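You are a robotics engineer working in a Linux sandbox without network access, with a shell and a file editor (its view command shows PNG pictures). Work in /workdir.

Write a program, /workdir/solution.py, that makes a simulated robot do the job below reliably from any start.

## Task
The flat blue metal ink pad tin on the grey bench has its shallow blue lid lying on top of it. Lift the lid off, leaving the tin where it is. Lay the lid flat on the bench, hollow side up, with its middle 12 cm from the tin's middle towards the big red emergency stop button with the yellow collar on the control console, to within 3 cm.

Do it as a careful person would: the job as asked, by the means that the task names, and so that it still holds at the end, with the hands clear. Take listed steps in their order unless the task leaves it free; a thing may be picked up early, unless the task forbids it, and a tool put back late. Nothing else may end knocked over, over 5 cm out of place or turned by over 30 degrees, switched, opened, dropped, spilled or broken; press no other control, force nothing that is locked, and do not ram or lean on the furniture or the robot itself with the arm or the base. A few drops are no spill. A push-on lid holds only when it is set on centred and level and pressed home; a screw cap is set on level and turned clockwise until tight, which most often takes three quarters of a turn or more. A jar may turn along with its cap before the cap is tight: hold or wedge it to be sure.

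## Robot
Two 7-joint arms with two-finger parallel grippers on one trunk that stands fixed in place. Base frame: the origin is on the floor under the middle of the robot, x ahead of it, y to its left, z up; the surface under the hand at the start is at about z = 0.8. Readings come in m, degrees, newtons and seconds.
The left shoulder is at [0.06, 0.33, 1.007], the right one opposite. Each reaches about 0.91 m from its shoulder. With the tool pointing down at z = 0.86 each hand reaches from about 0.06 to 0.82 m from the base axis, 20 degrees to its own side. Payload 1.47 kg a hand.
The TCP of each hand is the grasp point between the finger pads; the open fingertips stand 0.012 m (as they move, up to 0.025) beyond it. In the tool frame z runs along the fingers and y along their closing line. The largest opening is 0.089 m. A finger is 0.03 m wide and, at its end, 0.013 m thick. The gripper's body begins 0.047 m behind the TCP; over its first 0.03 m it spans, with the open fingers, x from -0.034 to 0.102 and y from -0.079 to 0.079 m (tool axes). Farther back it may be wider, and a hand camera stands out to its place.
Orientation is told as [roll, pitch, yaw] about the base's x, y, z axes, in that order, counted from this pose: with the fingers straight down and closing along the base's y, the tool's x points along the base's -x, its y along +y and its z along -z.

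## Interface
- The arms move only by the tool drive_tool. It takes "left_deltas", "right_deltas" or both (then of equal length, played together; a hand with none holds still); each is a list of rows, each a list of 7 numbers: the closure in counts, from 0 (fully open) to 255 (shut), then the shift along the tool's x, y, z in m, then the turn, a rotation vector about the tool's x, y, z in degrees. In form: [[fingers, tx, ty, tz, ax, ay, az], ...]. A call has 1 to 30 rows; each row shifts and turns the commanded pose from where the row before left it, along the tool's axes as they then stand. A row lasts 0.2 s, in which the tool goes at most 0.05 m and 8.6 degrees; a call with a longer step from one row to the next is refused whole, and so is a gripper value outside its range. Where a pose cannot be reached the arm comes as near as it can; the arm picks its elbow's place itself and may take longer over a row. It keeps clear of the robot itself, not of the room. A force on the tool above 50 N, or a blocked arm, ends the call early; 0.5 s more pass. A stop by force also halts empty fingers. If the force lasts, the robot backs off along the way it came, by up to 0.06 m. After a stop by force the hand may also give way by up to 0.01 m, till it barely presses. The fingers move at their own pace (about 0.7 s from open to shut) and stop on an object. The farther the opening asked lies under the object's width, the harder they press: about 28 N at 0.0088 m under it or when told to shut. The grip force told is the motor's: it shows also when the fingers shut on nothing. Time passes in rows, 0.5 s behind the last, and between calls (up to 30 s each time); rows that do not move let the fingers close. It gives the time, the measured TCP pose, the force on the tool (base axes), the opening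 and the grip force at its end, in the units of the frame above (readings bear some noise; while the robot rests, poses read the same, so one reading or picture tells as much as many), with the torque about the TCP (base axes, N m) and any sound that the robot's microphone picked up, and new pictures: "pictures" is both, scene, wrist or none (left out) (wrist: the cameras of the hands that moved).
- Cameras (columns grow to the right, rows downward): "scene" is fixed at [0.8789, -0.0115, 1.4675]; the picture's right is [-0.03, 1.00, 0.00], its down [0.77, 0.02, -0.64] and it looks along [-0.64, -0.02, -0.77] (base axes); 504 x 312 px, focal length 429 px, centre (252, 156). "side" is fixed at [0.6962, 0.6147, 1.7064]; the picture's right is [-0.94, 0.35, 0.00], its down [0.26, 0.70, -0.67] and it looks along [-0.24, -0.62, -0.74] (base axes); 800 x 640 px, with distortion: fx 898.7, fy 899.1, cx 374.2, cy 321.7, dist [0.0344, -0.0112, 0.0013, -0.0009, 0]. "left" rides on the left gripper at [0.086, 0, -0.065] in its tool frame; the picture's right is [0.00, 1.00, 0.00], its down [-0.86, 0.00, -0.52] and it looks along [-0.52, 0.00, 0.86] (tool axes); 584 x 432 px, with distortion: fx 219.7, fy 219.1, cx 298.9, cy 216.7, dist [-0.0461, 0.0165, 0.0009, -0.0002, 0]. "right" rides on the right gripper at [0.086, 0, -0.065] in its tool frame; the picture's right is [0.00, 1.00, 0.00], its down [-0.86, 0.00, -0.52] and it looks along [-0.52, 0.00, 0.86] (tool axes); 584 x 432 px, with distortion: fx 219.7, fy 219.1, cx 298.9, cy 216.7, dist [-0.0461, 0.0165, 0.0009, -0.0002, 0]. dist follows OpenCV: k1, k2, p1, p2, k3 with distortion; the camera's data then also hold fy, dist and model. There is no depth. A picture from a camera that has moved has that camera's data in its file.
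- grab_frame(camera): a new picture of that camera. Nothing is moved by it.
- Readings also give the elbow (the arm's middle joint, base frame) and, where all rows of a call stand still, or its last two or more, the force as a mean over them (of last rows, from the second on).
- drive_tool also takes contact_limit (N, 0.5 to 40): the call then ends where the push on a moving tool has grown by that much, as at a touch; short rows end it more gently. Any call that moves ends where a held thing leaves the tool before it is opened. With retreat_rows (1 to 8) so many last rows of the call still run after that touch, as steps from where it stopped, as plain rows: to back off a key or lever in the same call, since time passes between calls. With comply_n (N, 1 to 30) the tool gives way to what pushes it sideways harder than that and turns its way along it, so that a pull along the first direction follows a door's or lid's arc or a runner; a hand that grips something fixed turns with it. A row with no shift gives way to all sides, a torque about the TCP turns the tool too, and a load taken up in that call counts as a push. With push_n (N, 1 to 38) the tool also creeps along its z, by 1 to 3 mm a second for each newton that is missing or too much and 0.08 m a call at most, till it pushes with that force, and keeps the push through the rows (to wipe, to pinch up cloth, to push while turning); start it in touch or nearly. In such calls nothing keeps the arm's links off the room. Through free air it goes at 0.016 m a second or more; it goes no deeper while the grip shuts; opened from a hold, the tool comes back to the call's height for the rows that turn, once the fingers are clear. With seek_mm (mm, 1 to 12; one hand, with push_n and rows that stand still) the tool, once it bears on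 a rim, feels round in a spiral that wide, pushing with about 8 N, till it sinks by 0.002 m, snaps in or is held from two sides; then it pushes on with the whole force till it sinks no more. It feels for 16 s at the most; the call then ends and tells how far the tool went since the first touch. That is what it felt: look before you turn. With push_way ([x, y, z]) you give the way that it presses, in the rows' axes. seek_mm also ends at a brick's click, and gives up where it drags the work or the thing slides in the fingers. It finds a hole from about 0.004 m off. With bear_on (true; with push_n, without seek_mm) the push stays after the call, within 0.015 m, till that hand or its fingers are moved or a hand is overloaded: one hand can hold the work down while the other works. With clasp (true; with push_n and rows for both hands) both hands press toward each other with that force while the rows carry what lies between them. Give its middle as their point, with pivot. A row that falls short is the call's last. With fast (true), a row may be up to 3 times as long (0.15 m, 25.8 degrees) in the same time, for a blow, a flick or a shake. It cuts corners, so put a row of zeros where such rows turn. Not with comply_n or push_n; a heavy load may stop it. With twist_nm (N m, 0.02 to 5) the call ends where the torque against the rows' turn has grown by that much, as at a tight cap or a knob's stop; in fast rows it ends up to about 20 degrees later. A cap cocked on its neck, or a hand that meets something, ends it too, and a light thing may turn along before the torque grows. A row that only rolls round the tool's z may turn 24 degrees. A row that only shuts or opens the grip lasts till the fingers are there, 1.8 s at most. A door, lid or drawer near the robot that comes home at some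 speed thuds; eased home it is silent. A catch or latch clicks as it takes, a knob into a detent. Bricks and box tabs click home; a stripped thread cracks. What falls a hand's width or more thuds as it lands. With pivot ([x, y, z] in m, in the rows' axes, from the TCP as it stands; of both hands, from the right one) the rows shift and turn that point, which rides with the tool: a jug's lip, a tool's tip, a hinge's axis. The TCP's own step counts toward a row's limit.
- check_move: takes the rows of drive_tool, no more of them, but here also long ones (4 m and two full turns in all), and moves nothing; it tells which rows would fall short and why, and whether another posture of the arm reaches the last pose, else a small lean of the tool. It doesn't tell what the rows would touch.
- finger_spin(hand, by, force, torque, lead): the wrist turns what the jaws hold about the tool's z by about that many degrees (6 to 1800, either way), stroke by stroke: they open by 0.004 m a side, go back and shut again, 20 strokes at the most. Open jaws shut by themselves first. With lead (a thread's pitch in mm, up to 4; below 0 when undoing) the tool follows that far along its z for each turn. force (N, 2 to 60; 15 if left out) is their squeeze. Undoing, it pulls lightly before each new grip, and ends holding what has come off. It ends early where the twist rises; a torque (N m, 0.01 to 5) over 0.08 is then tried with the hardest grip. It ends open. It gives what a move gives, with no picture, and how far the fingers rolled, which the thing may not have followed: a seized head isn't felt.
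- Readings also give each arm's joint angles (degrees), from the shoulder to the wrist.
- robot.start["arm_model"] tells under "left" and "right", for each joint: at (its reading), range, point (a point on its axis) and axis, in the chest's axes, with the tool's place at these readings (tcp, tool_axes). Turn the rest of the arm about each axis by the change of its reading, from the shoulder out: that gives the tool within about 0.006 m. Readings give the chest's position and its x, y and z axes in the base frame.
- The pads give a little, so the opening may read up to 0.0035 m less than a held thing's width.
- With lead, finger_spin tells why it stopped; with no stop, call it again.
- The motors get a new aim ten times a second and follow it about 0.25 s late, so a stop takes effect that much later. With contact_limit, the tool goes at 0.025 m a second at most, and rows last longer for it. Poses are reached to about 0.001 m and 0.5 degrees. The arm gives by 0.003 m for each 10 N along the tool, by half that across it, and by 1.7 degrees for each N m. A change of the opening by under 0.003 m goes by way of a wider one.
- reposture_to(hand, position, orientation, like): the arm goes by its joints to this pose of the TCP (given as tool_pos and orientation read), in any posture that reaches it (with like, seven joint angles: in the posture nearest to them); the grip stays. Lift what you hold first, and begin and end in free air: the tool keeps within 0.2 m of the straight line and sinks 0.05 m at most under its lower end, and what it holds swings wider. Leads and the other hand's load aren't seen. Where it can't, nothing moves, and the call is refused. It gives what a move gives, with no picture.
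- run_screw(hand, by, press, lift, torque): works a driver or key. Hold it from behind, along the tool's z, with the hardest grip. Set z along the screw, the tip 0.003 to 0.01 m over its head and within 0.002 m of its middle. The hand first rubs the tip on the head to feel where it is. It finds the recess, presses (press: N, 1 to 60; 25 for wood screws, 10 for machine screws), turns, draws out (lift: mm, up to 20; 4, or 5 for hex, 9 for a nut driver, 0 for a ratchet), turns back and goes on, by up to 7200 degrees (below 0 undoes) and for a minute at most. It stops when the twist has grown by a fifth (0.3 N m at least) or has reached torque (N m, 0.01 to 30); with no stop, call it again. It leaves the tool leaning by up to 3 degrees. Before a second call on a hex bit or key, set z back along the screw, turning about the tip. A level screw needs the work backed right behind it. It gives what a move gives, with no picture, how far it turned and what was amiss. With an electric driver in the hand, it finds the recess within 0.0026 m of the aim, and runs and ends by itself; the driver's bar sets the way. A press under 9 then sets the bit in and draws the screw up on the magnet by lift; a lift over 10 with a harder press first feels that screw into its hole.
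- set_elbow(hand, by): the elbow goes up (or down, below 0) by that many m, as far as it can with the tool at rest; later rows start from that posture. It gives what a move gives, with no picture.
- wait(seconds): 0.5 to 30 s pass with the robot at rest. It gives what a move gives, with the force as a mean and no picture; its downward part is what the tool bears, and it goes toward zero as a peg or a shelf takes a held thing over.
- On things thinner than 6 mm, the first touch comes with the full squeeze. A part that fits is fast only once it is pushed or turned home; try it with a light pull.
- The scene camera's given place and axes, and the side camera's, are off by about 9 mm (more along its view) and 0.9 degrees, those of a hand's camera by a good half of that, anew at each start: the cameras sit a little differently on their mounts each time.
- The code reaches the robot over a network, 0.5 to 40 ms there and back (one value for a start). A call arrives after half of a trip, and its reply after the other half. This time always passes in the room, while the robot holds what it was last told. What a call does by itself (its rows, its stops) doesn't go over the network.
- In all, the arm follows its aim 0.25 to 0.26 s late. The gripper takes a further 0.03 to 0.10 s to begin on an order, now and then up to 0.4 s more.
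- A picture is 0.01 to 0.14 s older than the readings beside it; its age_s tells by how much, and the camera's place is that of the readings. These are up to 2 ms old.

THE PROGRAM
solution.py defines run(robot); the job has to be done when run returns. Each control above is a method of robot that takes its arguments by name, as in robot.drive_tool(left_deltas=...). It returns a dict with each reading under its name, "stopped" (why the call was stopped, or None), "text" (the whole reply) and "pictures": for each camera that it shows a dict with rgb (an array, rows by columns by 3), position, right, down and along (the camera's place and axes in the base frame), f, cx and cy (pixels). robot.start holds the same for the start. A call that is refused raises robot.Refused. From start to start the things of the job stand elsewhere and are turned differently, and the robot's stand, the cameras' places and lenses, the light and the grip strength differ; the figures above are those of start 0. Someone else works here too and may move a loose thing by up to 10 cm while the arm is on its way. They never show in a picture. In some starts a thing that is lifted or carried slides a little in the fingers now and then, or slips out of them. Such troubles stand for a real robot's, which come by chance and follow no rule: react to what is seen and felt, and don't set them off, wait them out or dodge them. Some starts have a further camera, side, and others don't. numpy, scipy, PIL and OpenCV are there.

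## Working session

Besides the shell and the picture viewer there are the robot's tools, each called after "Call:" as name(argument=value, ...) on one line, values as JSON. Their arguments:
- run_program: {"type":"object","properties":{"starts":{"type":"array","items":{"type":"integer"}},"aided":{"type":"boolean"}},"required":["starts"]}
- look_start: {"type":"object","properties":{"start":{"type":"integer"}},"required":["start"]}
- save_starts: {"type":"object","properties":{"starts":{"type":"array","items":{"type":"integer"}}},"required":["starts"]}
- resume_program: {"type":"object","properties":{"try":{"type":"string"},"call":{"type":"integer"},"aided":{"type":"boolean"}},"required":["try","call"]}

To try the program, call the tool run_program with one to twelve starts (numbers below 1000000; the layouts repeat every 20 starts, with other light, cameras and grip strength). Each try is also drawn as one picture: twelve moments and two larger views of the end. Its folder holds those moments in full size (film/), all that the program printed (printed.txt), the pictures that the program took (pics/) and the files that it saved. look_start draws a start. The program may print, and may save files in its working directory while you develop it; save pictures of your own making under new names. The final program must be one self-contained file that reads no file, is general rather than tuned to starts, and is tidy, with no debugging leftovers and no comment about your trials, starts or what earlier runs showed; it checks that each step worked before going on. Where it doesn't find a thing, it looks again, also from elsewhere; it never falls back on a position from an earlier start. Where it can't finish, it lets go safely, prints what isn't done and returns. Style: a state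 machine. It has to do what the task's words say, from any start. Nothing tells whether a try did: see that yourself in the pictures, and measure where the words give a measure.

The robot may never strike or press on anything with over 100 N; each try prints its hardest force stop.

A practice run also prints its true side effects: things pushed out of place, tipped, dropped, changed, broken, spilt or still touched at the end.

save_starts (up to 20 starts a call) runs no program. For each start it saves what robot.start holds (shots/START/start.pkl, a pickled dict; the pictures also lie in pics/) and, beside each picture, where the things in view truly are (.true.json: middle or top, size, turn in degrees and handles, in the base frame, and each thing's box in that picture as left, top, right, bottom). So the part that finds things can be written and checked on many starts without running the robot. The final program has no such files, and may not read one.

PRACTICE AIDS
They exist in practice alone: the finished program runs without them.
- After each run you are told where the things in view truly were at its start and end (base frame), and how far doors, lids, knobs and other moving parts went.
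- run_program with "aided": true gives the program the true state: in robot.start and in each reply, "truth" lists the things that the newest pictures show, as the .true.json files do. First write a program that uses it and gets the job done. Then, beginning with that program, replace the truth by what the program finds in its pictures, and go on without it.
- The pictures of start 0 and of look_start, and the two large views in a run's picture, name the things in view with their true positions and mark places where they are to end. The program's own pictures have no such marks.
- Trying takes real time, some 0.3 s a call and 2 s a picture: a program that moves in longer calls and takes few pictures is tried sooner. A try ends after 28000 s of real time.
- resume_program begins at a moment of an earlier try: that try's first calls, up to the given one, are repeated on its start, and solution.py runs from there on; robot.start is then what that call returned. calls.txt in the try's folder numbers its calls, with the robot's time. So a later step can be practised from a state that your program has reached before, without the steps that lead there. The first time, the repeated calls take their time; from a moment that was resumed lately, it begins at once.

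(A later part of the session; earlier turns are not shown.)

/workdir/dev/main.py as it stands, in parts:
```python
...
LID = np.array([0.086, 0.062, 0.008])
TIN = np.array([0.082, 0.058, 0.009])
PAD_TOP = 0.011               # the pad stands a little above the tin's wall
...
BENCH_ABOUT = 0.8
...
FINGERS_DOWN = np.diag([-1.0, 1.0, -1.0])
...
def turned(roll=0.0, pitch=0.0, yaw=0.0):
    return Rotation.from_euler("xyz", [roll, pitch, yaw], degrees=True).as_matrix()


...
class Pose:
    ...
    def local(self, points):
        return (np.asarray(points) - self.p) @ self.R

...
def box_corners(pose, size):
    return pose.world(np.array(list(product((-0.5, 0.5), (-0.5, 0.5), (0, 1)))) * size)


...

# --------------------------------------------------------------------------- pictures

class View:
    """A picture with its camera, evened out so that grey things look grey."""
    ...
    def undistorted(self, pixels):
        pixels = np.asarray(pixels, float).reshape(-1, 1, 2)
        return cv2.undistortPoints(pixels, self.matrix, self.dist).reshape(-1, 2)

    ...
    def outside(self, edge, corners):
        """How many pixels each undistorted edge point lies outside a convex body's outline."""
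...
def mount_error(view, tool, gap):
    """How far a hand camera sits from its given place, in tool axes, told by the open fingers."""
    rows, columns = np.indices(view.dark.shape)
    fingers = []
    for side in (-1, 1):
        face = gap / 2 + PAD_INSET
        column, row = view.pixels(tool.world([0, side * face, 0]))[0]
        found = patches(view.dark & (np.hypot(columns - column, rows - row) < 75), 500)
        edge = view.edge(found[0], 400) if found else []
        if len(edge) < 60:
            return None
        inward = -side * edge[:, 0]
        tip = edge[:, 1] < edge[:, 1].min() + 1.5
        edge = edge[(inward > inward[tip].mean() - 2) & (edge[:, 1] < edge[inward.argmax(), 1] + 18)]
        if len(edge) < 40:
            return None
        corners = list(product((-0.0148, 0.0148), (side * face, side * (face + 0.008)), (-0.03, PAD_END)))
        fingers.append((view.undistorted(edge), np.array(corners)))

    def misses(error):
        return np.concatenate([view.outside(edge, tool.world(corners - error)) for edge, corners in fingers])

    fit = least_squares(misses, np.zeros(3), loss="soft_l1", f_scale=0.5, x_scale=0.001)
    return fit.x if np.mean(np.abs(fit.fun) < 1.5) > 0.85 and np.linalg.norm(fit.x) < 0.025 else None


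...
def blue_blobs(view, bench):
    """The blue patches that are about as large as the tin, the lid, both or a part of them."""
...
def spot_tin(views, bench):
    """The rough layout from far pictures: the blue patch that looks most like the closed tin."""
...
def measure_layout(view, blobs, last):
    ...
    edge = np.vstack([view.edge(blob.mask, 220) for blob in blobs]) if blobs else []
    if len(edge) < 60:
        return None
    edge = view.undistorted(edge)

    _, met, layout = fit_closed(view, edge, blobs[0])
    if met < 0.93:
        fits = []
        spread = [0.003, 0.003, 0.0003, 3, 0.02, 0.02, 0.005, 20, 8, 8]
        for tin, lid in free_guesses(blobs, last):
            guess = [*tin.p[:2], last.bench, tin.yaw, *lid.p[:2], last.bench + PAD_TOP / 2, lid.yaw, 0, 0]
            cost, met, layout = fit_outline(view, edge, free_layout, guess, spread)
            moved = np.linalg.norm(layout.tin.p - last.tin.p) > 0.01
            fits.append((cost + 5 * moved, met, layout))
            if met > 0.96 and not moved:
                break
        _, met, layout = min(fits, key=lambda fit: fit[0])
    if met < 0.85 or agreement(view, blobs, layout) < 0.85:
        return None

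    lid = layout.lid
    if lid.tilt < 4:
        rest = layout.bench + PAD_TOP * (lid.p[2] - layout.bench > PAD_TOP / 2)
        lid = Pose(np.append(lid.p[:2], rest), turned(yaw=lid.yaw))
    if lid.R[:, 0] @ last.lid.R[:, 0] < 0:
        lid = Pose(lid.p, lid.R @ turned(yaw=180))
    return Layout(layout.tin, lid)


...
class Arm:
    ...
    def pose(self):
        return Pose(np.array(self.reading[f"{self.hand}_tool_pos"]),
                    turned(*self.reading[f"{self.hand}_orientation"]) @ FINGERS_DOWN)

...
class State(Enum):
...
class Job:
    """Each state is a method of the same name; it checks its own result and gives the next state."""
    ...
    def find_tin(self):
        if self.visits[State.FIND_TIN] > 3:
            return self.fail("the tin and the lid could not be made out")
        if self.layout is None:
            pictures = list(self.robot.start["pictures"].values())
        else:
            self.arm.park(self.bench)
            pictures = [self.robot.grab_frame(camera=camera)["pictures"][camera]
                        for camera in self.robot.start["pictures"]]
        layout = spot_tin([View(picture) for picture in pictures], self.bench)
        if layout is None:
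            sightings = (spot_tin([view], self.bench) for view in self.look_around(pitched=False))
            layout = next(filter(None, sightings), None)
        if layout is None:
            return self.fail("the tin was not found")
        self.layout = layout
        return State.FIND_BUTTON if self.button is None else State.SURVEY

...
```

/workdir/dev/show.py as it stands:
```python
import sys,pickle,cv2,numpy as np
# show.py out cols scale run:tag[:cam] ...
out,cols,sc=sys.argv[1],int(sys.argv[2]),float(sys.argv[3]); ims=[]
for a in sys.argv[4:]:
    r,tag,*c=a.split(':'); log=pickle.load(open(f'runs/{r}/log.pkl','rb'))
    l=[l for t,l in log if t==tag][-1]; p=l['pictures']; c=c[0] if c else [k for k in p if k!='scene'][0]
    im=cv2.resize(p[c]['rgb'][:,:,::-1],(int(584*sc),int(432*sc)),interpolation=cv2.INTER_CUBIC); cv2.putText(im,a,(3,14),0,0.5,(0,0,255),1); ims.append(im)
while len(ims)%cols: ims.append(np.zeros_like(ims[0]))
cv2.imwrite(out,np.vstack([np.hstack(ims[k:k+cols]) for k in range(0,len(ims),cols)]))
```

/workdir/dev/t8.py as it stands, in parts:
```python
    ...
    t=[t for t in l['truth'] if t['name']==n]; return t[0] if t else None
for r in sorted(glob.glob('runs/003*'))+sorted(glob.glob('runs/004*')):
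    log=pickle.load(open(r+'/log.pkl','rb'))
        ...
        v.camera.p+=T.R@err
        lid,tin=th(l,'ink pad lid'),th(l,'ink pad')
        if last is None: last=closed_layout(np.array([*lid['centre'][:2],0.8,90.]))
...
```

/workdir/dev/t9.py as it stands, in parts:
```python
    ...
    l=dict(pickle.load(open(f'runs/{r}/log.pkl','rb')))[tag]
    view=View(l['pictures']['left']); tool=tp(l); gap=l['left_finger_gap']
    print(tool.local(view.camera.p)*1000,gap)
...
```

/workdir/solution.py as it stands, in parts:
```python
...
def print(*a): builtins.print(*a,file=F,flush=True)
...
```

View /tmp/a.png

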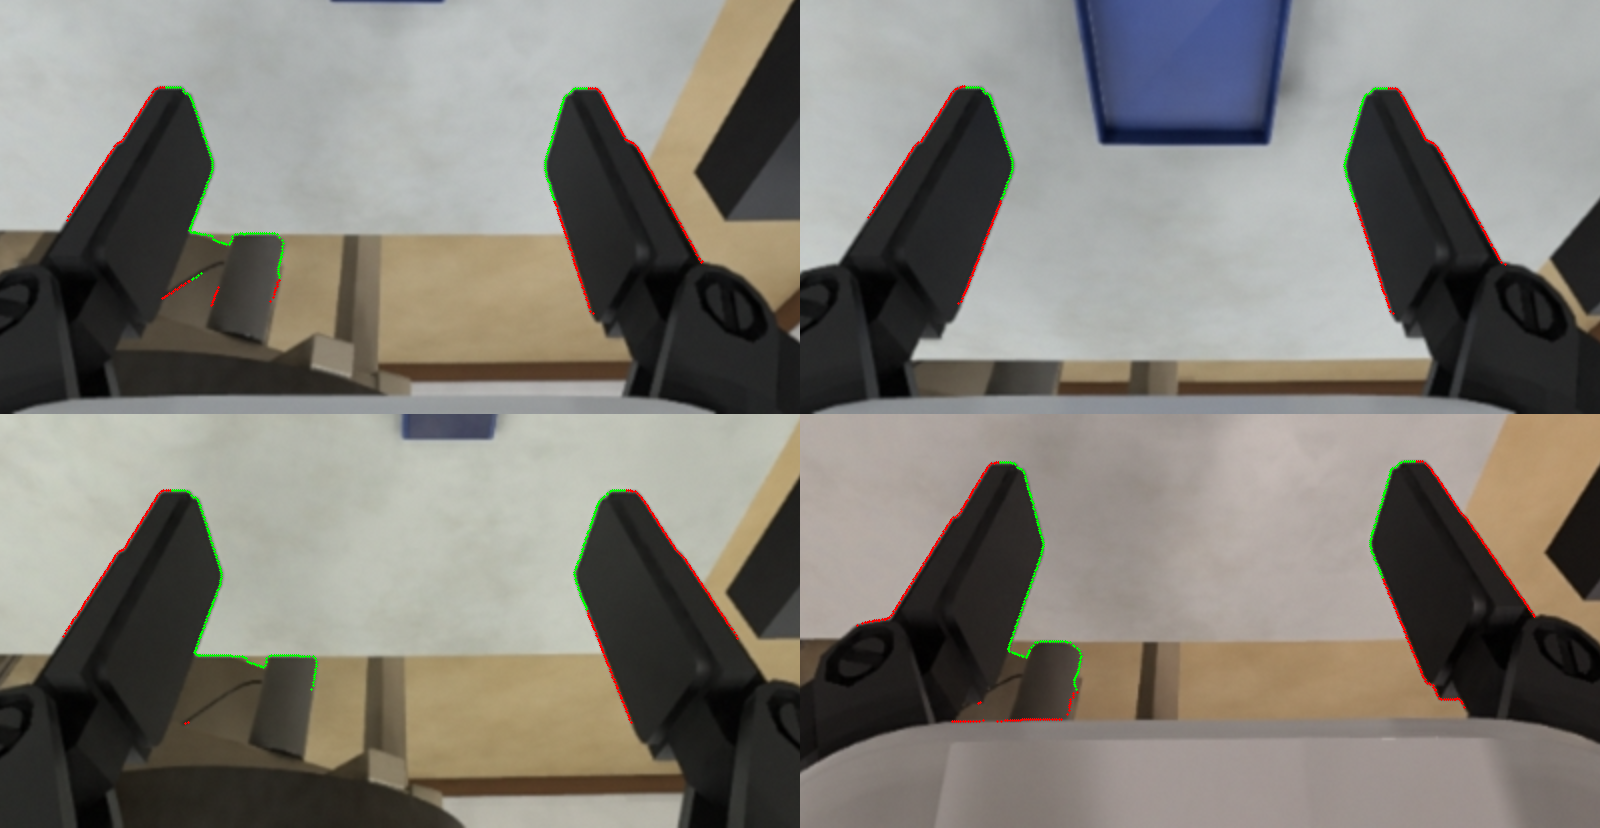

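```bash
cd /workdir && python - <<'E'
s=open('dev/main.py').read()
old=s[s.index("        inward = -side * edge[:, 0]\n"):s.index("        if len(edge) < 40:\n            return None\n        corners")]
new='''        inward, below_tip = -side * edge[:, 0], edge[:, 1] - edge[:, 1].min()
        edge = edge[(inward > inward[below_tip < 1.5].mean() - 2) & (below_tip < 0.26 * view.f)]
'''
s=s.replace(old,new)
open('dev/main.py','w').write(s)
E
cat > dev/t10.py <<'E'
import sys; sys.path.insert(0,'dev')
from main import *
import pickle,glob,json,time
np.set_printoptions(suppress=True,precision=2,linewidth=200)
def tp(l,h='left'): return Pose(np.array(l[h+'_tool_pos']),turned(*l[h+'_orientation'])@FINGERS_DOWN)
def th(l,n):
    t=[t for t in l['truth'] if t['name']==n]; return t[0] if t else None
D={'ink pad':[],'ink pad lid':[]}
for r in sorted(glob.glob('runs/004*')):
    if r.endswith('12'): continue
    log=dict(pickle.load(open(r+'/log.pkl','rb')))
    l=log['near']; err=mount_error(View(l['pictures']['left']),tp(l),l['left_finger_gap'])
    print(r,*[ (lambda e: None if e is None else e*1000)(mount_error(View(log[t]['pictures']['left']),tp(log[t]),log[t]['left_finger_gap'])) for t in ('near','hover','look','look2','look3')])
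    for tag in('look','look2','look3'):
        l=log[tag]; v=View(l['pictures']['left']); v.camera.p+=tp(l).R@err
        B=blue_blobs(v,0.8)
        for n in D:
            t=th(l,n); b=min(B,key=lambda b:np.linalg.norm(b.pose.p[:2]-t['centre'][:2]))
            if b.area>1.5: continue
            D[n].append((v,v.undistorted(v.edge(b.mask)),Pose(np.array([*t['centre'][:2],0.8]),turned(yaw=t['yaw']))))
for n in D:
    print(n,th(l,n),len(D[n]))
    def res(x):
        return np.concatenate([v.outside(e,box_corners(Pose(P.p+[*x[4+2*i:6+2*i],0],P.R),x[:3]))-x[3]*1000 for i,(v,e,P) in enumerate(D[n])]+[x[4:]*3000])
    s=least_squares(res,np.r_[0.082,0.058,0.009,0,np.zeros(2*len(D[n]))],loss='soft_l1',f_scale=.5,x_scale=.001)
    print(s.x[:4]*1000,np.median(abs(s.fun)),s.x[4:].reshape(-1,2).mean(0)*1000)
E
python dev/t10.py; python dev/show.py /tmp/a.png 1 2.4 004_start13:look3
```

```text
runs/004_start1 [-7.68 -5.59 11.51] [-7.57 -5.27 11.54] [-7.63 -5.44 11.49] [-7.57 -5.44 11.43] None
runs/004_start10 [ 1.2  -3.04 -3.62] [ 1.29 -3.03 -3.42] [ 0.8  -2.81 -2.87] [ 0.62 -2.97 -3.03] None
runs/004_start11 [4.2  4.24 1.3 ] None None [3.9  4.18 1.46] [4.22 4.1  1.4 ]
runs/004_start13 [-4.54  0.24  3.19] [-4.7   0.82  3.16] [-4.63  0.63  3.32] [-4.86  0.42  3.31] None
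runs/004_start14 [-4.47 -2.41 -7.33] [-4.18 -2.43 -7.26] [-4.64 -2.42 -7.03] [-4.64 -2.65 -7.14] None
runs/004_start15 [ 0.29  1.02 -2.37] None [ 0.41  0.8  -2.37] [ 0.63  0.88 -2.68] [ 0.4   0.82 -2.45]
runs/004_start16 [ 1.57 -5.73  1.53] [ 1.29 -5.73  1.61] [ 1.79 -6.04  1.32] [ 1.49 -5.89  1.35] None
runs/004_start17 [ 2.74  2.91 -0.61] [ 2.61  2.85 -0.33] [ 2.47  2.96 -0.75] [ 2.63  2.92 -0.74] None
runs/004_start18 [-8.66  2.45  6.36] [-8.31  2.23  6.69] [-8.63  2.35  6.65] [-8.75  2.41  6.67] [-8.35  2.78  6.91]
runs/004_start3 [-1.04 -0.15 -1.9 ] [-1.19 -0.22 -1.81] [-1.23 -0.35 -1.65] [-1.71 -0.45 -1.23] None
runs/004_start8 [ 1.62 -2.21 -5.35] [ 1.66 -2.2  -5.38] [ 1.53 -2.16 -5.88] [ 1.62 -2.08 -5.62] None
ink pad {'name': 'ink pad', 'centre': [0.559, 0.07, 0.805], 'size': [0.082, 0.058, 0.011], 'yaw': -90.0, 'tilt': 0, 'foot_top_z': [0.8, 0.811]} 31
[80.5  57.26  7.39  0.28] 0.1648960781916989 [-0.09 -0.09]
ink pad lid {'name': 'ink pad lid', 'centre': [0.622, -0.022, 0.804], 'size': [0.086, 0.062, 0.008], 'yaw': -90.0, 'tilt': 0, 'foot_top_z': [0.8, 0.808]} 31
[86.38 62.32  8.32 -0.4 ] 0.19187370049782992 [ 0.34 -1.33]
```

View /tmp/a.png

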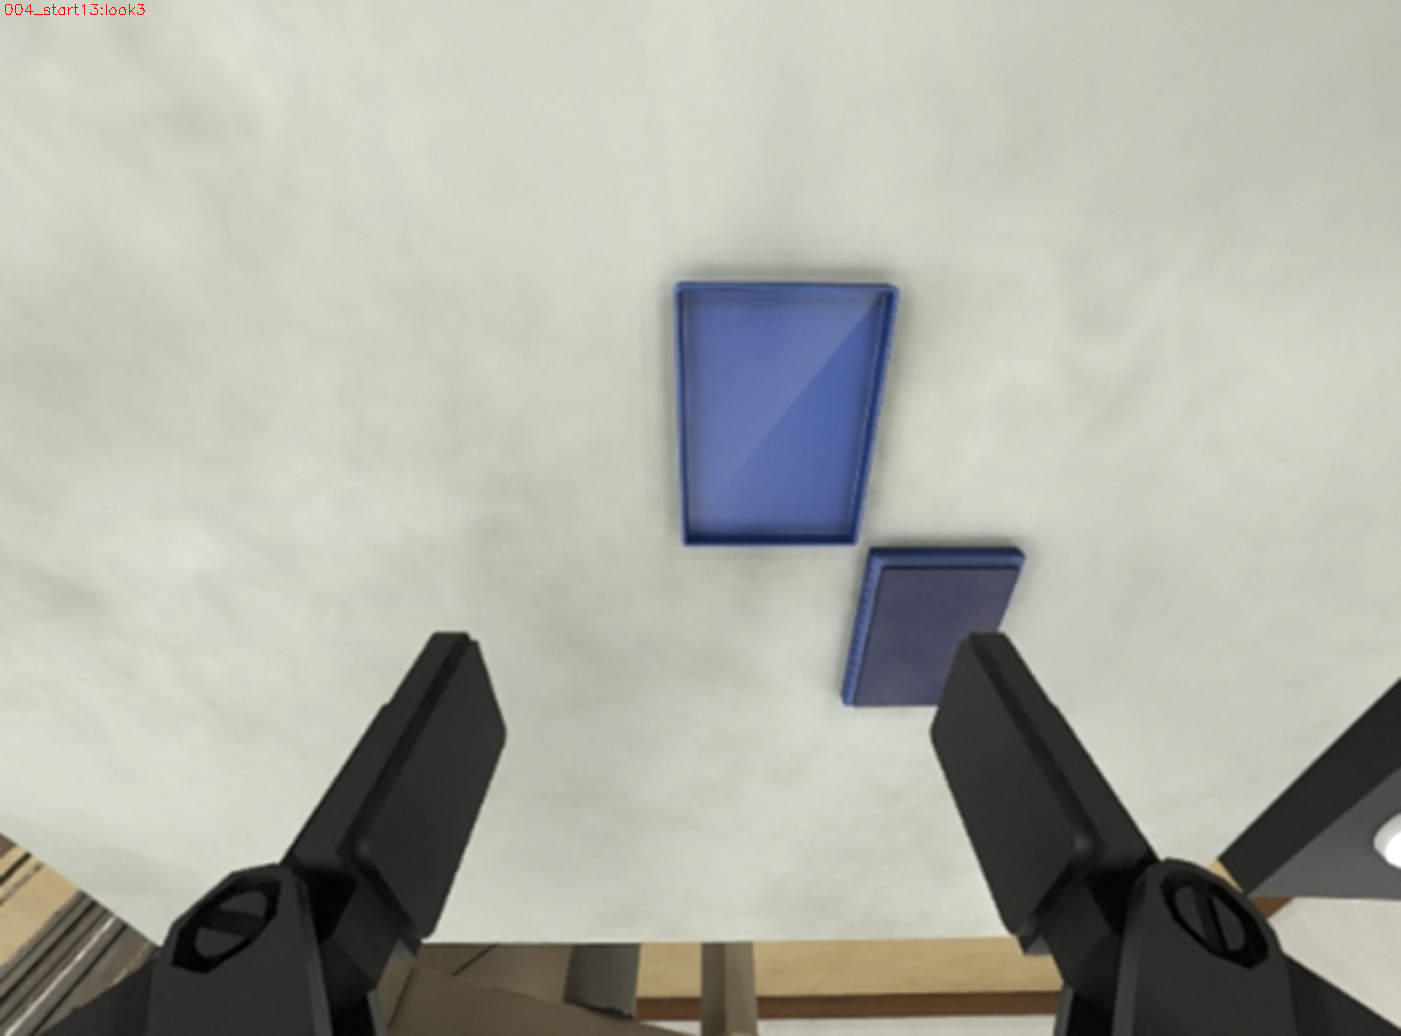

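```bash
cd /workdir && sed -i 's/^TIN = np.array(\[0.082, 0.058, 0.009\])/TIN = np.array([0.081, 0.0575, 0.008])/' dev/main.py && python dev/t8.py | sed 's/ [0-9.]*s//g; s/ y-\?[01] t0\/0//g' | cut -c1-260; python dev/show.py /tmp/a.png 2 1.2 004_start11:hover 004_start15:hover
```

```text
003_start0 hover [ 1.1 -0.6 -1.6] | near [-0.   0.2 -0.4] | down [-0.2  0.3  0.1] | tin_in_place True | look [ 0.9 -1.7 -0.5] tin[ 1.4 -0.8] True
003_start1 hover [-0.9 -0.2 -1.8] | near [ 0.  -0.6  0.6] | down [ 0.1 -0.   1. ] | tin_in_place True | look [-0.5 -0.1  0.6] tin[-0.6 -1.1] True
003_start2 NOCAL | hover [ 1.6 -2.5 -0. ] | near [ 0.1 -0.8 -0.3] | down [ 0.  -0.   0.1] | tin_in_place True | NOCAL | look [ 1.7 -1.7 -0.3] tin[ 2.2 -2. ] True
003_start3 hover [-0.1 -0.2 -0.5] | near [-0.1 -0.7  0.7] | down [ 0.2 -0.2  0.7] | tin_in_place True | look [-0.7 -0.7  0.7] tin[-0.5 -0.8] True
003_start4 hover [ 1.2  1.1 -1.5] | near [ 0.3 -0.5  0.4] | down [-0.2 -0.2  0.2] | tin_in_place True | look [ 1.6 -0.1  0.4] tin[ 0.9 -0.2] True
003_start5 hover [-0.5 -0.8 -0.7] | near [-0.8 -0.2 -1. ] | down [ 0.1 -0.6  0.5] | tin_in_place True | look [-1.3 -1.7 -0.4] tin[-0.5 -0.5] True
003_start6 hover [ 0.7 -0.9 -2.3] | near [ 0.1 -0.7  0.1] | down [ 0.2 -0.4  0.6] | tin_in_place True | look [ 1.5 -1.7 -0.1] tin[ 1.  -1.7] True
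003_start7 hover [ 0.2 -1.5 -1.4] | near [ 0.1 -0.4  0.1] | down [0.2 0.1 0.4] | tin_in_place True | look [ 0.3 -1.7  1.2] tin[ 0.9 -1.8] True
003_start8 hover [ 0.  -0.5 -1.4] | near [ 0.4 -0.2  0.5] | down [ 0.2 -0.6  0.9] | tin_in_place True | look [-0.7 -0.5 -0.9] y-1 t15/14 tin[-0.4 -0.7] True
003_start9 hover [-0.3  0.4 -3. ] | near [0.5 0.9 1.5] | down [0.  0.2 0.4] | tin_in_place True | look [-0.  -1.6  1.4] tin[-0.2 -1.7] True
004_start1 hover [-0.7 -0.6 -1.7] | near [-0.3 -0.7  0.4] | down [ 0.3 -0.2  0.7] | tin_in_place True | look [ 0.1 -0.4  0.5] tin[-0.4 -0.5] True | look2 [ 0.1 -0.4 -0.3] tin[-0.5  0.4] True | look3 [-0.4 -0.2  0.3] tin[-1.7  1.1] True
004_start10 hover [ 0.  -1.1 -1.2] | near [ 0.7 -0.4  1.9] | down [ 0.2 -0.7  1.3] | tin_in_place True | look [ 0.7 -0.7  0.1] tin[-0.4  0.1] True | look2 [ 0.2 -0.1 -1.3] tin[-0.7  1.3] True | look3 [-0.  -0.6 -1.6] tin[-1.5  1.4] True
004_start11 NOCAL | hover [ 4.2  4.2 -0.3] | near [-0.  -0.2 -0.1] | down [-0.6 -0.3 -0. ] | tin_in_place True | NOCAL | look [ 0.3 -1.3 -0.1] tin[ 0.5 -0.7] True | look2 [-0.2 -1.2 -0.6] tin[0.  0.7] True | look3 [-0.4 -0.9 -2.1] tin[-1.5  1.9] True
004_start12 NOCAL | hover [-6.6  5.   0.3] | NOCAL | near [-6.4  5.3  1.2] | down [-6.3  5.6  1.1] | tin_in_place True | NOCAL | look [-6.6  5.5 -0.1] tin[-6.6  5.5] True | look2 [-6.6  4.8  0.6] tin[-6.6  4.8] True | look3 [-6.7  5.6  1.5] tin[-6.7  5.6] True
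004_start13 hover [ 0.8 -0.9 -2.1] | near [ 0.3 -0.7 -0.1] | down [ 0.4 -0.3  0.3] | tin_in_place True | look [ 1.3 -2.1 -0.9] tin[ 1.6 -1.1] True | look2 [ 0.6 -1.3 -1.4] tin[0.9 1. ] True | look3 [ 0.5 -1.  -2.4] tin[-0.2  1.6] True
004_start14 hover [ 1.  -0.5  0. ] | near [ 0.1 -0.8  0.7] | down [-0.  -0.2  0.9] | tin_in_place True | look [ 1.5 -0.9  0.1] tin[ 0.6 -0.9] True | look2 [ 0.9 -0.5 -0.8] tin[-0.1  0.5] True | look3 [ 1.7 -1.1 -0.8] tin[-0.2  0.6] True
004_start15 NOCAL | hover [ 0.8 -1.  -3.8] | near [ 0.7 -0.4  0.1] | down [-0.3 -0.6  0.8] | tin_in_place True | look [-0.1 -2.5 -1.8] tin[-0.5 -2. ] True | look2 [ 2.2 -2.2 -0.4] tin[ 1.5 -0.3] True | look3 [ 0.3 -2.  -2.2] tin[-1.5  0.6] True
004_start16 hover [ 0.4 -0.3 -2. ] | near [ 0.  -0.6  0.1] | down [-0.3 -0.5  0.8] | tin_in_place True | look [ 1.4 -1.3  0.1] tin[ 0.8 -1. ] True | look2 [ 1.3 -1.5  1.2] tin[ 1.  -0.6] True | look3 [ 0.8 -1.6  1.6] tin[ 1.  -1.2] True
004_start17 hover [-0.7  0.1 -2.2] | near [ 0.1 -0.6  0.9] | down [ 0.  -0.5  1.5] | tin_in_place True | look [ 0.6 -1.2  1. ] tin[-0.  -1.1] True | look2 [ 1.4 -0.7  4.3] tin[ 0.9 -0.5] True | look3 [-0.2  0.1  0.8] tin[-0.8  0.3] True
004_start18 hover [ 0.7 -2.3 -1.9] | near [ 0.5 -1.1  0.6] | down [-0.4 -0.2 -0.1] | tin_in_place True | look [ 0.8 -2.1 -2.7] tin[ 0.4 -1.5] True | look2 [ 1.1 -1.7 -0. ] tin[ 0.8 -0.3] True | look3 [ 0.2 -1.2 -2.1] tin[-0.8  0.2] True
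004_start3 hover [-0.2 -0.2 -0.7] | near [ 0.2 -1.1  1.2] | down [ 0.1 -0.7  1.3] | tin_in_place True | look [-0.2 -0.6  1. ] tin[-0.3 -1. ] True | look2 [-0.3 -0.9  1. ] tin[-0.7 -0.3] True | look3 [-0.5 -1.   0.2] tin[-1.5  0.1] True
004_start8 hover [-0.5 -0.4 -2. ] | near [-0.6 -0.3 -0.4] | down [ 0.4 -0.3  0.4] | tin_in_place True | look [-1.2 -1.3  0.4] tin[ 0.  -0.3] True | look2 [ 0.6 -1.1  3.2] tin[ 1.6 -0.3] True | look3 [-0.5 -1.7  1.6] tin[-0.2  0.4] True
```

View /tmp/a.png

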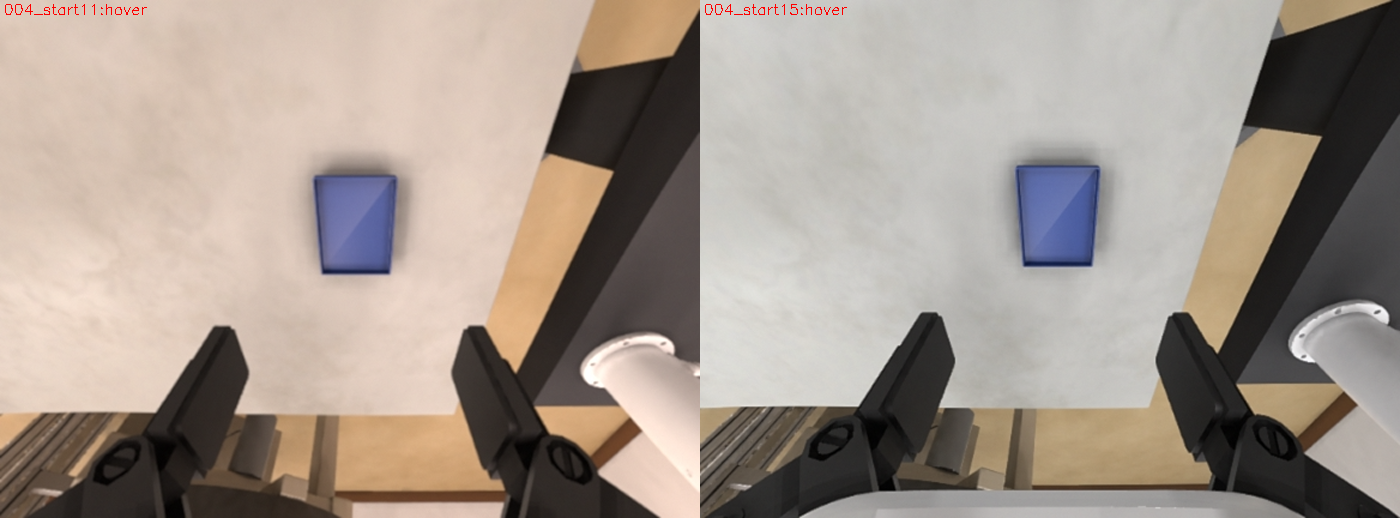

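```bash
cd /workdir && python - <<'E'
s=open('dev/main.py').read()
s=s.replace("spread = [0.003, 0.003, 0.0003, 3, 0.02, 0.02, 0.005, 20, 8, 8]","spread = [0.003, 0.003, 0, 3, 0.02, 0.02, 0.005, 20, 8, 8]")
old=s[s.index("    lid = layout.lid\n    if lid.tilt < 4:"):s.index("    if lid.R[:, 0] @ last.lid.R[:, 0] < 0:")]
new='''    lid, eye = layout.lid, view.camera.p
    if lid.tilt < 4:
        on_tin = np.all(np.abs(layout.tin.local(lid.p)[:2]) < TIN[:2] / 2)
        share = (layout.bench + PAD_TOP * on_tin - eye[2]) / (lid.p[2] - eye[2])
        lid = Pose(eye + share * (lid.p - eye), turned(yaw=lid.yaw))
'''
s=s.replace(old,new)
s=s.replace("layout = spot_tin([View(picture) for picture in pictures], self.bench)","layout = spot_tin([View(picture) for picture in pictures], BENCH_ABOUT)")
s=s.replace("sightings = (spot_tin([view], self.bench) for","sightings = (spot_tin([view], BENCH_ABOUT) for")
open('dev/main.py','w').write(s)
E
sed 's/if lid.tilt < 4:/print(round(lid.tilt,1),end=" ")\n    if lid.tilt < 4:/' dev/main.py > /tmp/main.py; sed "s#sys.path.insert(0,'dev')#sys.path.insert(0,'/tmp')#" dev/t8.py > /tmp/t8.py; python /tmp/t8.py | sed 's/ [0-9.]*s / /g; s/ y-\?[01] t0\/0//g; s/hover.*tin_in_place//; s/0.0 0.0 0.0//' | cut -c1-220
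cat > dev/wrap.py <<'E'


# ---- development logging (not part of the final program)
import pickle as _pickle, time as _time
np.set_printoptions(suppress=True, precision=4, linewidth=200)
_F = open('notes.txt', 'w')
_LOG = []
def _note(*a): print(*a, file=_F, flush=True)
def _truth(l):
    t = {t['name']: t for t in l.get('truth', [])}
    return ' '.join(f"{n}:{t[n]['centre']},{t[n]['yaw']},{t[n]['tilt']}" for n in ('ink pad lid', 'ink pad') if n in t)
class _Proxy:
    def __init__(s, r): s.r = r; s.start = r.start; s.Refused = r.Refused; s.n = 0
    def __getattr__(s, name):
        def call(**k):
            l = getattr(s.r, name)(**k); s.n += 1
            if name == 'check_move':
                _note(f'  {s.n} check', list(k)[0], l['text'][:200].replace('\n', ' '))
            elif name == 'grab_frame':
                _LOG.append((f'p{s.n}', {**s.last, **l})); _note(f'  {s.n} grab', k['camera'], _truth(l))
            else:
                h = k.get('hand') or list(k)[0].split('_')[0]; s.last = l
                rows = k.get(h + '_deltas', [[None]])
                extra = [x for x in l['text'].split('\n') if any(w in x for w in ('sound', 'thud', 'reach', 'heard'))]
                _note(f'  {s.n} {name}', h, len(rows), rows[0][0], l[h + '_tool_pos'], l[h + '_orientation'], 'gap', l[h + '_finger_gap'],
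                      'F', l[h + '_ft_force'], 't', l['time_s'], (l['stopped'] or '')[:110], [e[:160] for e in extra] or '')
            return l
        return call
def _traced(name):
    f = getattr(Job, name)
    def g(self):
        _note(name.upper())
        r = f(self)
        L = self.layout
        if name in ('find_tin', 'survey', 'approach', 'grip') and L:
            _note('    tin', L.tin.p, round(L.tin.yaw, 1), 'lid', L.lid.p, round(L.lid.yaw, 1), round(L.lid.tilt, 1),
                  'plan', self.plan and self.plan.style, 'mount', self.arm and self.arm.mount_error)
        if name == 'find_button': _note('    button', self.button, None if self.button is None else self.goal)
        return r
    setattr(Job, name, g)
for _s in State:
    if _s is not State.END: _traced(_s.name.lower())
def run(robot):
    p = _Proxy(robot); p.last = robot.start
    try:
        Job(p).run()
    finally:
        _pickle.dump(_LOG, open('log.pkl', 'wb'))
E
cat dev/main.py dev/wrap.py > solution.py
```

```text
 0.1 003_start0  True | look [ 0.8 -1.9 -0.4] tin[ 1.4 -0.9] True 0.3s
 0.1 003_start1  True | look [-0.3 -0.9  0.6] tin[-0.6 -1.1] True 0.2s
0.5 0.0 0.0 1.0 003_start2 NOCAL |  True | NOCAL | look [ 1.5 -1.9 -0.3] tin[ 2.2 -1.9] True 0.6s
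0.0 0.0 0.4 0.8 003_start3  True | look [-0.5 -1.3  0.7] tin[-0.5 -0.8] True 0.2s
 1.0 003_start4  True | look [ 1.3 -0.4  0.4] tin[ 1.  -0.3] True 0.2s
 1.8 003_start5  True | look [-1.3 -1.7 -1. ] tin[-0.6 -0.2] True 0.2s
 0.7 003_start6  True | look [ 1.5 -1.6  0.1] tin[ 1.  -1.9] True 0.3s
 0.4 003_start7  True | look [ 0.1 -1.9  0.1] tin[ 0.8 -1.3] True 0.3s
 14.8 003_start8  True | look [-0.7 -0.5 -0.9] y-1 t15/14 tin[-0.4 -0.7] True 0.2s
 0.7 003_start9  True | look [-0.3 -1.9  1.5] tin[-0.1 -1.7] True 0.5s
 0.4 1.0 0.6 004_start1  True | look [-0.2 -0.8  0.4] tin[-0.4 -0.4] True | look2 [-0.2 -1.1  0.4] tin[-0.3 -0.2] True | look3 [-0.3 -0.4  0.4] tin[-1.6  1. ] True 0.5s
 0.6 0.2 1.0 004_start10  True | look [ 0.3 -1.2  1.9] tin[-0.2 -0.7] True | look2 [-0.5 -1.7  1.9] tin[-0.1 -1.1] True | look3 [ 0.  -2.3  1.9] tin[-0.6 -1.3] True 0.2s
 0.9 0.4 0.8 004_start11 NOCAL |  True | NOCAL | look [-0.  -1.6 -0.1] tin[ 0.5 -0.7] True | look2 [-0.3 -1.4 -0.1] tin[0.2 0.2] True | look3 [-0.3 -1.4 -0.1] tin[-0.4  0.4] True 0.6s
 0.0 0.0 0.0 004_start12 NOCAL |  True | NOCAL | look [-6.6  5.5 -0.1] tin[-6.6  5.5] True | look2 [-6.6  4.8  0.6] tin[-6.6  4.8] True | look3 [-6.7  5.6  1.5] tin[-6.7  5.6] True 0.1s
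 0.7 0.2 1.2 004_start13  True | look [ 1.1 -2.2 -0.1] tin[ 1.7 -1.4] True | look2 [ 0.6 -1.4 -0.1] tin[ 1.1 -0. ] True | look3 [ 0.6 -1.4 -0.1] tin[ 0.7 -0.1] True 0.5s
1.1 0.0 0.0 0.7 0.3 1.4 004_start14  True | look [ 1.2 -1.2  0.7] tin[ 0.7 -1.1] True | look2 [ 0.7 -0.9  0.7] tin[ 0.3 -0.6] True | look3 [ 1.6 -0.9  0.7] tin[ 0.6 -0.4] True 0.5s
 0.4 0.2 0.8 004_start15 NOCAL |  True | look [-0.6 -3.1  0.1] tin[-0.2 -2.8] True | look2 [ 2.3 -1.9  0.1] tin[ 1.6 -0.7] True | look3 [ 0.3 -2.2  0.1] tin[-0.4 -0.9] True 0.6s
 1.0 0.5 0.5 004_start16  True | look [ 1.2 -1.6  0.1] tin[ 0.8 -1. ] True | look2 [ 1.3 -1.3  0.1] tin[0.6 0.3] True | look3 [ 0.8 -1.6  0.1] tin[ 0.1 -0.1] True 0.2s
 1.9 0.5 1.4 004_start17  True | look [ 0.5 -1.4  0.9] tin[-0. -1.] True | look2 [2.2 0.6 0.9] tin[0.8 2.4] True | look3 [-0.2 -0.6  0.9] tin[-0.8  0.3] True 0.2s
 1.0 1.3 1.1 004_start18  True | look [ 0.4 -2.5  0.6] tin[ 0.9 -2.7] True | look2 [ 1.4 -1.1  0.6] tin[ 1.  -0.8] True | look3 [ 0.4 -1.8  0.6] tin[ 0.6 -1.7] True 0.2s
 1.0 0.4 1.3 004_start3  True | look [-0.6 -1.1  1.2] tin[-0.2 -1.1] True | look2 [-0.4 -1.3  1.2] tin[-0.6 -0.4] True | look3 [-0.5 -1.5  1.2] tin[-1.1 -0.7] True 0.2s
 1.2 0.6 1.5 004_start8  True | look [-1.1 -1.3 -0.4] tin[-0.1  0.1] True | look2 [ 1.  -0.2 -0.4] tin[0.7 2.4] True | look3 [-0.7 -1.  -0.4] tin[-1.1  1.9] True 0.2s
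```

Call:
run_program(starts=[0,12,3], aided=true)

```text
start 0: the program ran to its end; ended at 31 s after 27 calls; force stops 0; side effects: none; picture: runs/005_start0/film.png
truly, at the start (base frame, m): ink pad lid middle [0.545, 0.07, 0.815], turned -90.0 degrees; grey bench top top [0.7, -0.32, 0.8], turned -90.0 degrees; ink pad middle [0.545, 0.07, 0.805], turned -90.0 degrees; work carrier middle [0.679, -0.47, 0.837], turned -90.0 degrees
truly, at the end (base frame, m): ink pad lid middle [0.624, -0.022, 0.804], turned -90.0 degrees; grey bench top top [0.7, -0.32, 0.8], turned -90.0 degrees; ink pad middle [0.545, 0.07, 0.805], turned -90.0 degrees; main switch middle [0.918, -0.18, 0.865], turned to 90.0 degrees (shut 0.0, open 90.0); fan switch middle [0.918, -0.245, 0.865], turned to 0.0 degrees (shut 0.0, open 120.0)
truly, parts that move: tester contact arm turns from 0 (shut) to 150 (open) degrees: 150 at the start, 150 to 150 on the way, 150 at the end; main switch turns from 0 (shut) to 90 (open) degrees: 90 at the start, 90 to 90 on the way, 90 at the end; fan switch turns from 0 (shut) to 120 (open) degrees: 0 at the start, 0 to 0 on the way, 0 at the end; belt switch turns from -50 (shut) to 50 (open) degrees: 0 at the start, 0 to 0 on the way, 0 at the end
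Done: the lid lies hollow side up, 1 mm from its place.

start 12: the program ran to its end; ended at 31 s after 28 calls; force stops 0; side effects: none; picture: runs/005_start12/film.png
truly, at the start (base frame, m): ink pad lid middle [0.548, 0.12, 0.815], turned -90.0 degrees; grey bench top top [0.75, -0.27, 0.8], turned -90.0 degrees; ink pad middle [0.548, 0.12, 0.805], turned -90.0 degrees; work carrier middle [0.729, -0.42, 0.837], turned -90.0 degrees
truly, at the end (base frame, m): ink pad lid middle [0.63, 0.031, 0.804], turned -90.0 degrees; grey bench top top [0.75, -0.27, 0.8], turned -90.0 degrees; ink pad middle [0.548, 0.12, 0.805], turned -90.0 degrees; work carrier middle [0.729, -0.42, 0.837], turned -90.0 degrees; main switch middle [0.968, -0.13, 0.865], turned to 90.0 degrees (shut 0.0, open 90.0)
truly, parts that move: main switch turns from 0 (shut) to 90 (open) degrees: 90 at the start, 90 to 90 on the way, 90 at the end; fan switch turns from 0 (shut) to 120 (open) degrees: 0 at the start, 0 to 0 on the way, 0 at the end; belt switch turns from -50 (shut) to 50 (open) degrees: 0 at the start, 0 to 0 on the way, 0 at the end
Done: the lid lies hollow side up, 1 mm from its place.

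start 3: the program ran to its end; ended at 69 s after 59 calls; force stops 0; side effects: none; picture: runs/005_start3/film.png
truly, at the start (base frame, m): ink pad lid middle [0.615, 0.07, 0.815], turned -90.0 degrees; grey bench top top [0.75, -0.32, 0.8], turned -90.0 degrees; ink pad middle [0.615, 0.07, 0.805], turned -90.0 degrees
truly, at the end (base frame, m): ink pad lid middle [0.687, -0.022, 0.804], turned -86.0 degrees; grey bench top top [0.75, -0.32, 0.8], turned -90.0 degrees; ink pad middle [0.614, 0.07, 0.805], turned -90.0 degrees; work carrier middle [0.729, -0.47, 0.837], turned -90.0 degrees
truly, parts that move: main switch turns from 0 (shut) to 90 (open) degrees: 90 at the start, 90 to 90 on the way, 90 at the end; fan switch turns from 0 (shut) to 120 (open) degrees: 0 at the start, 0 to 0 on the way, 0 at the end
Done: the lid lies hollow side up, 1 mm from its place.
```

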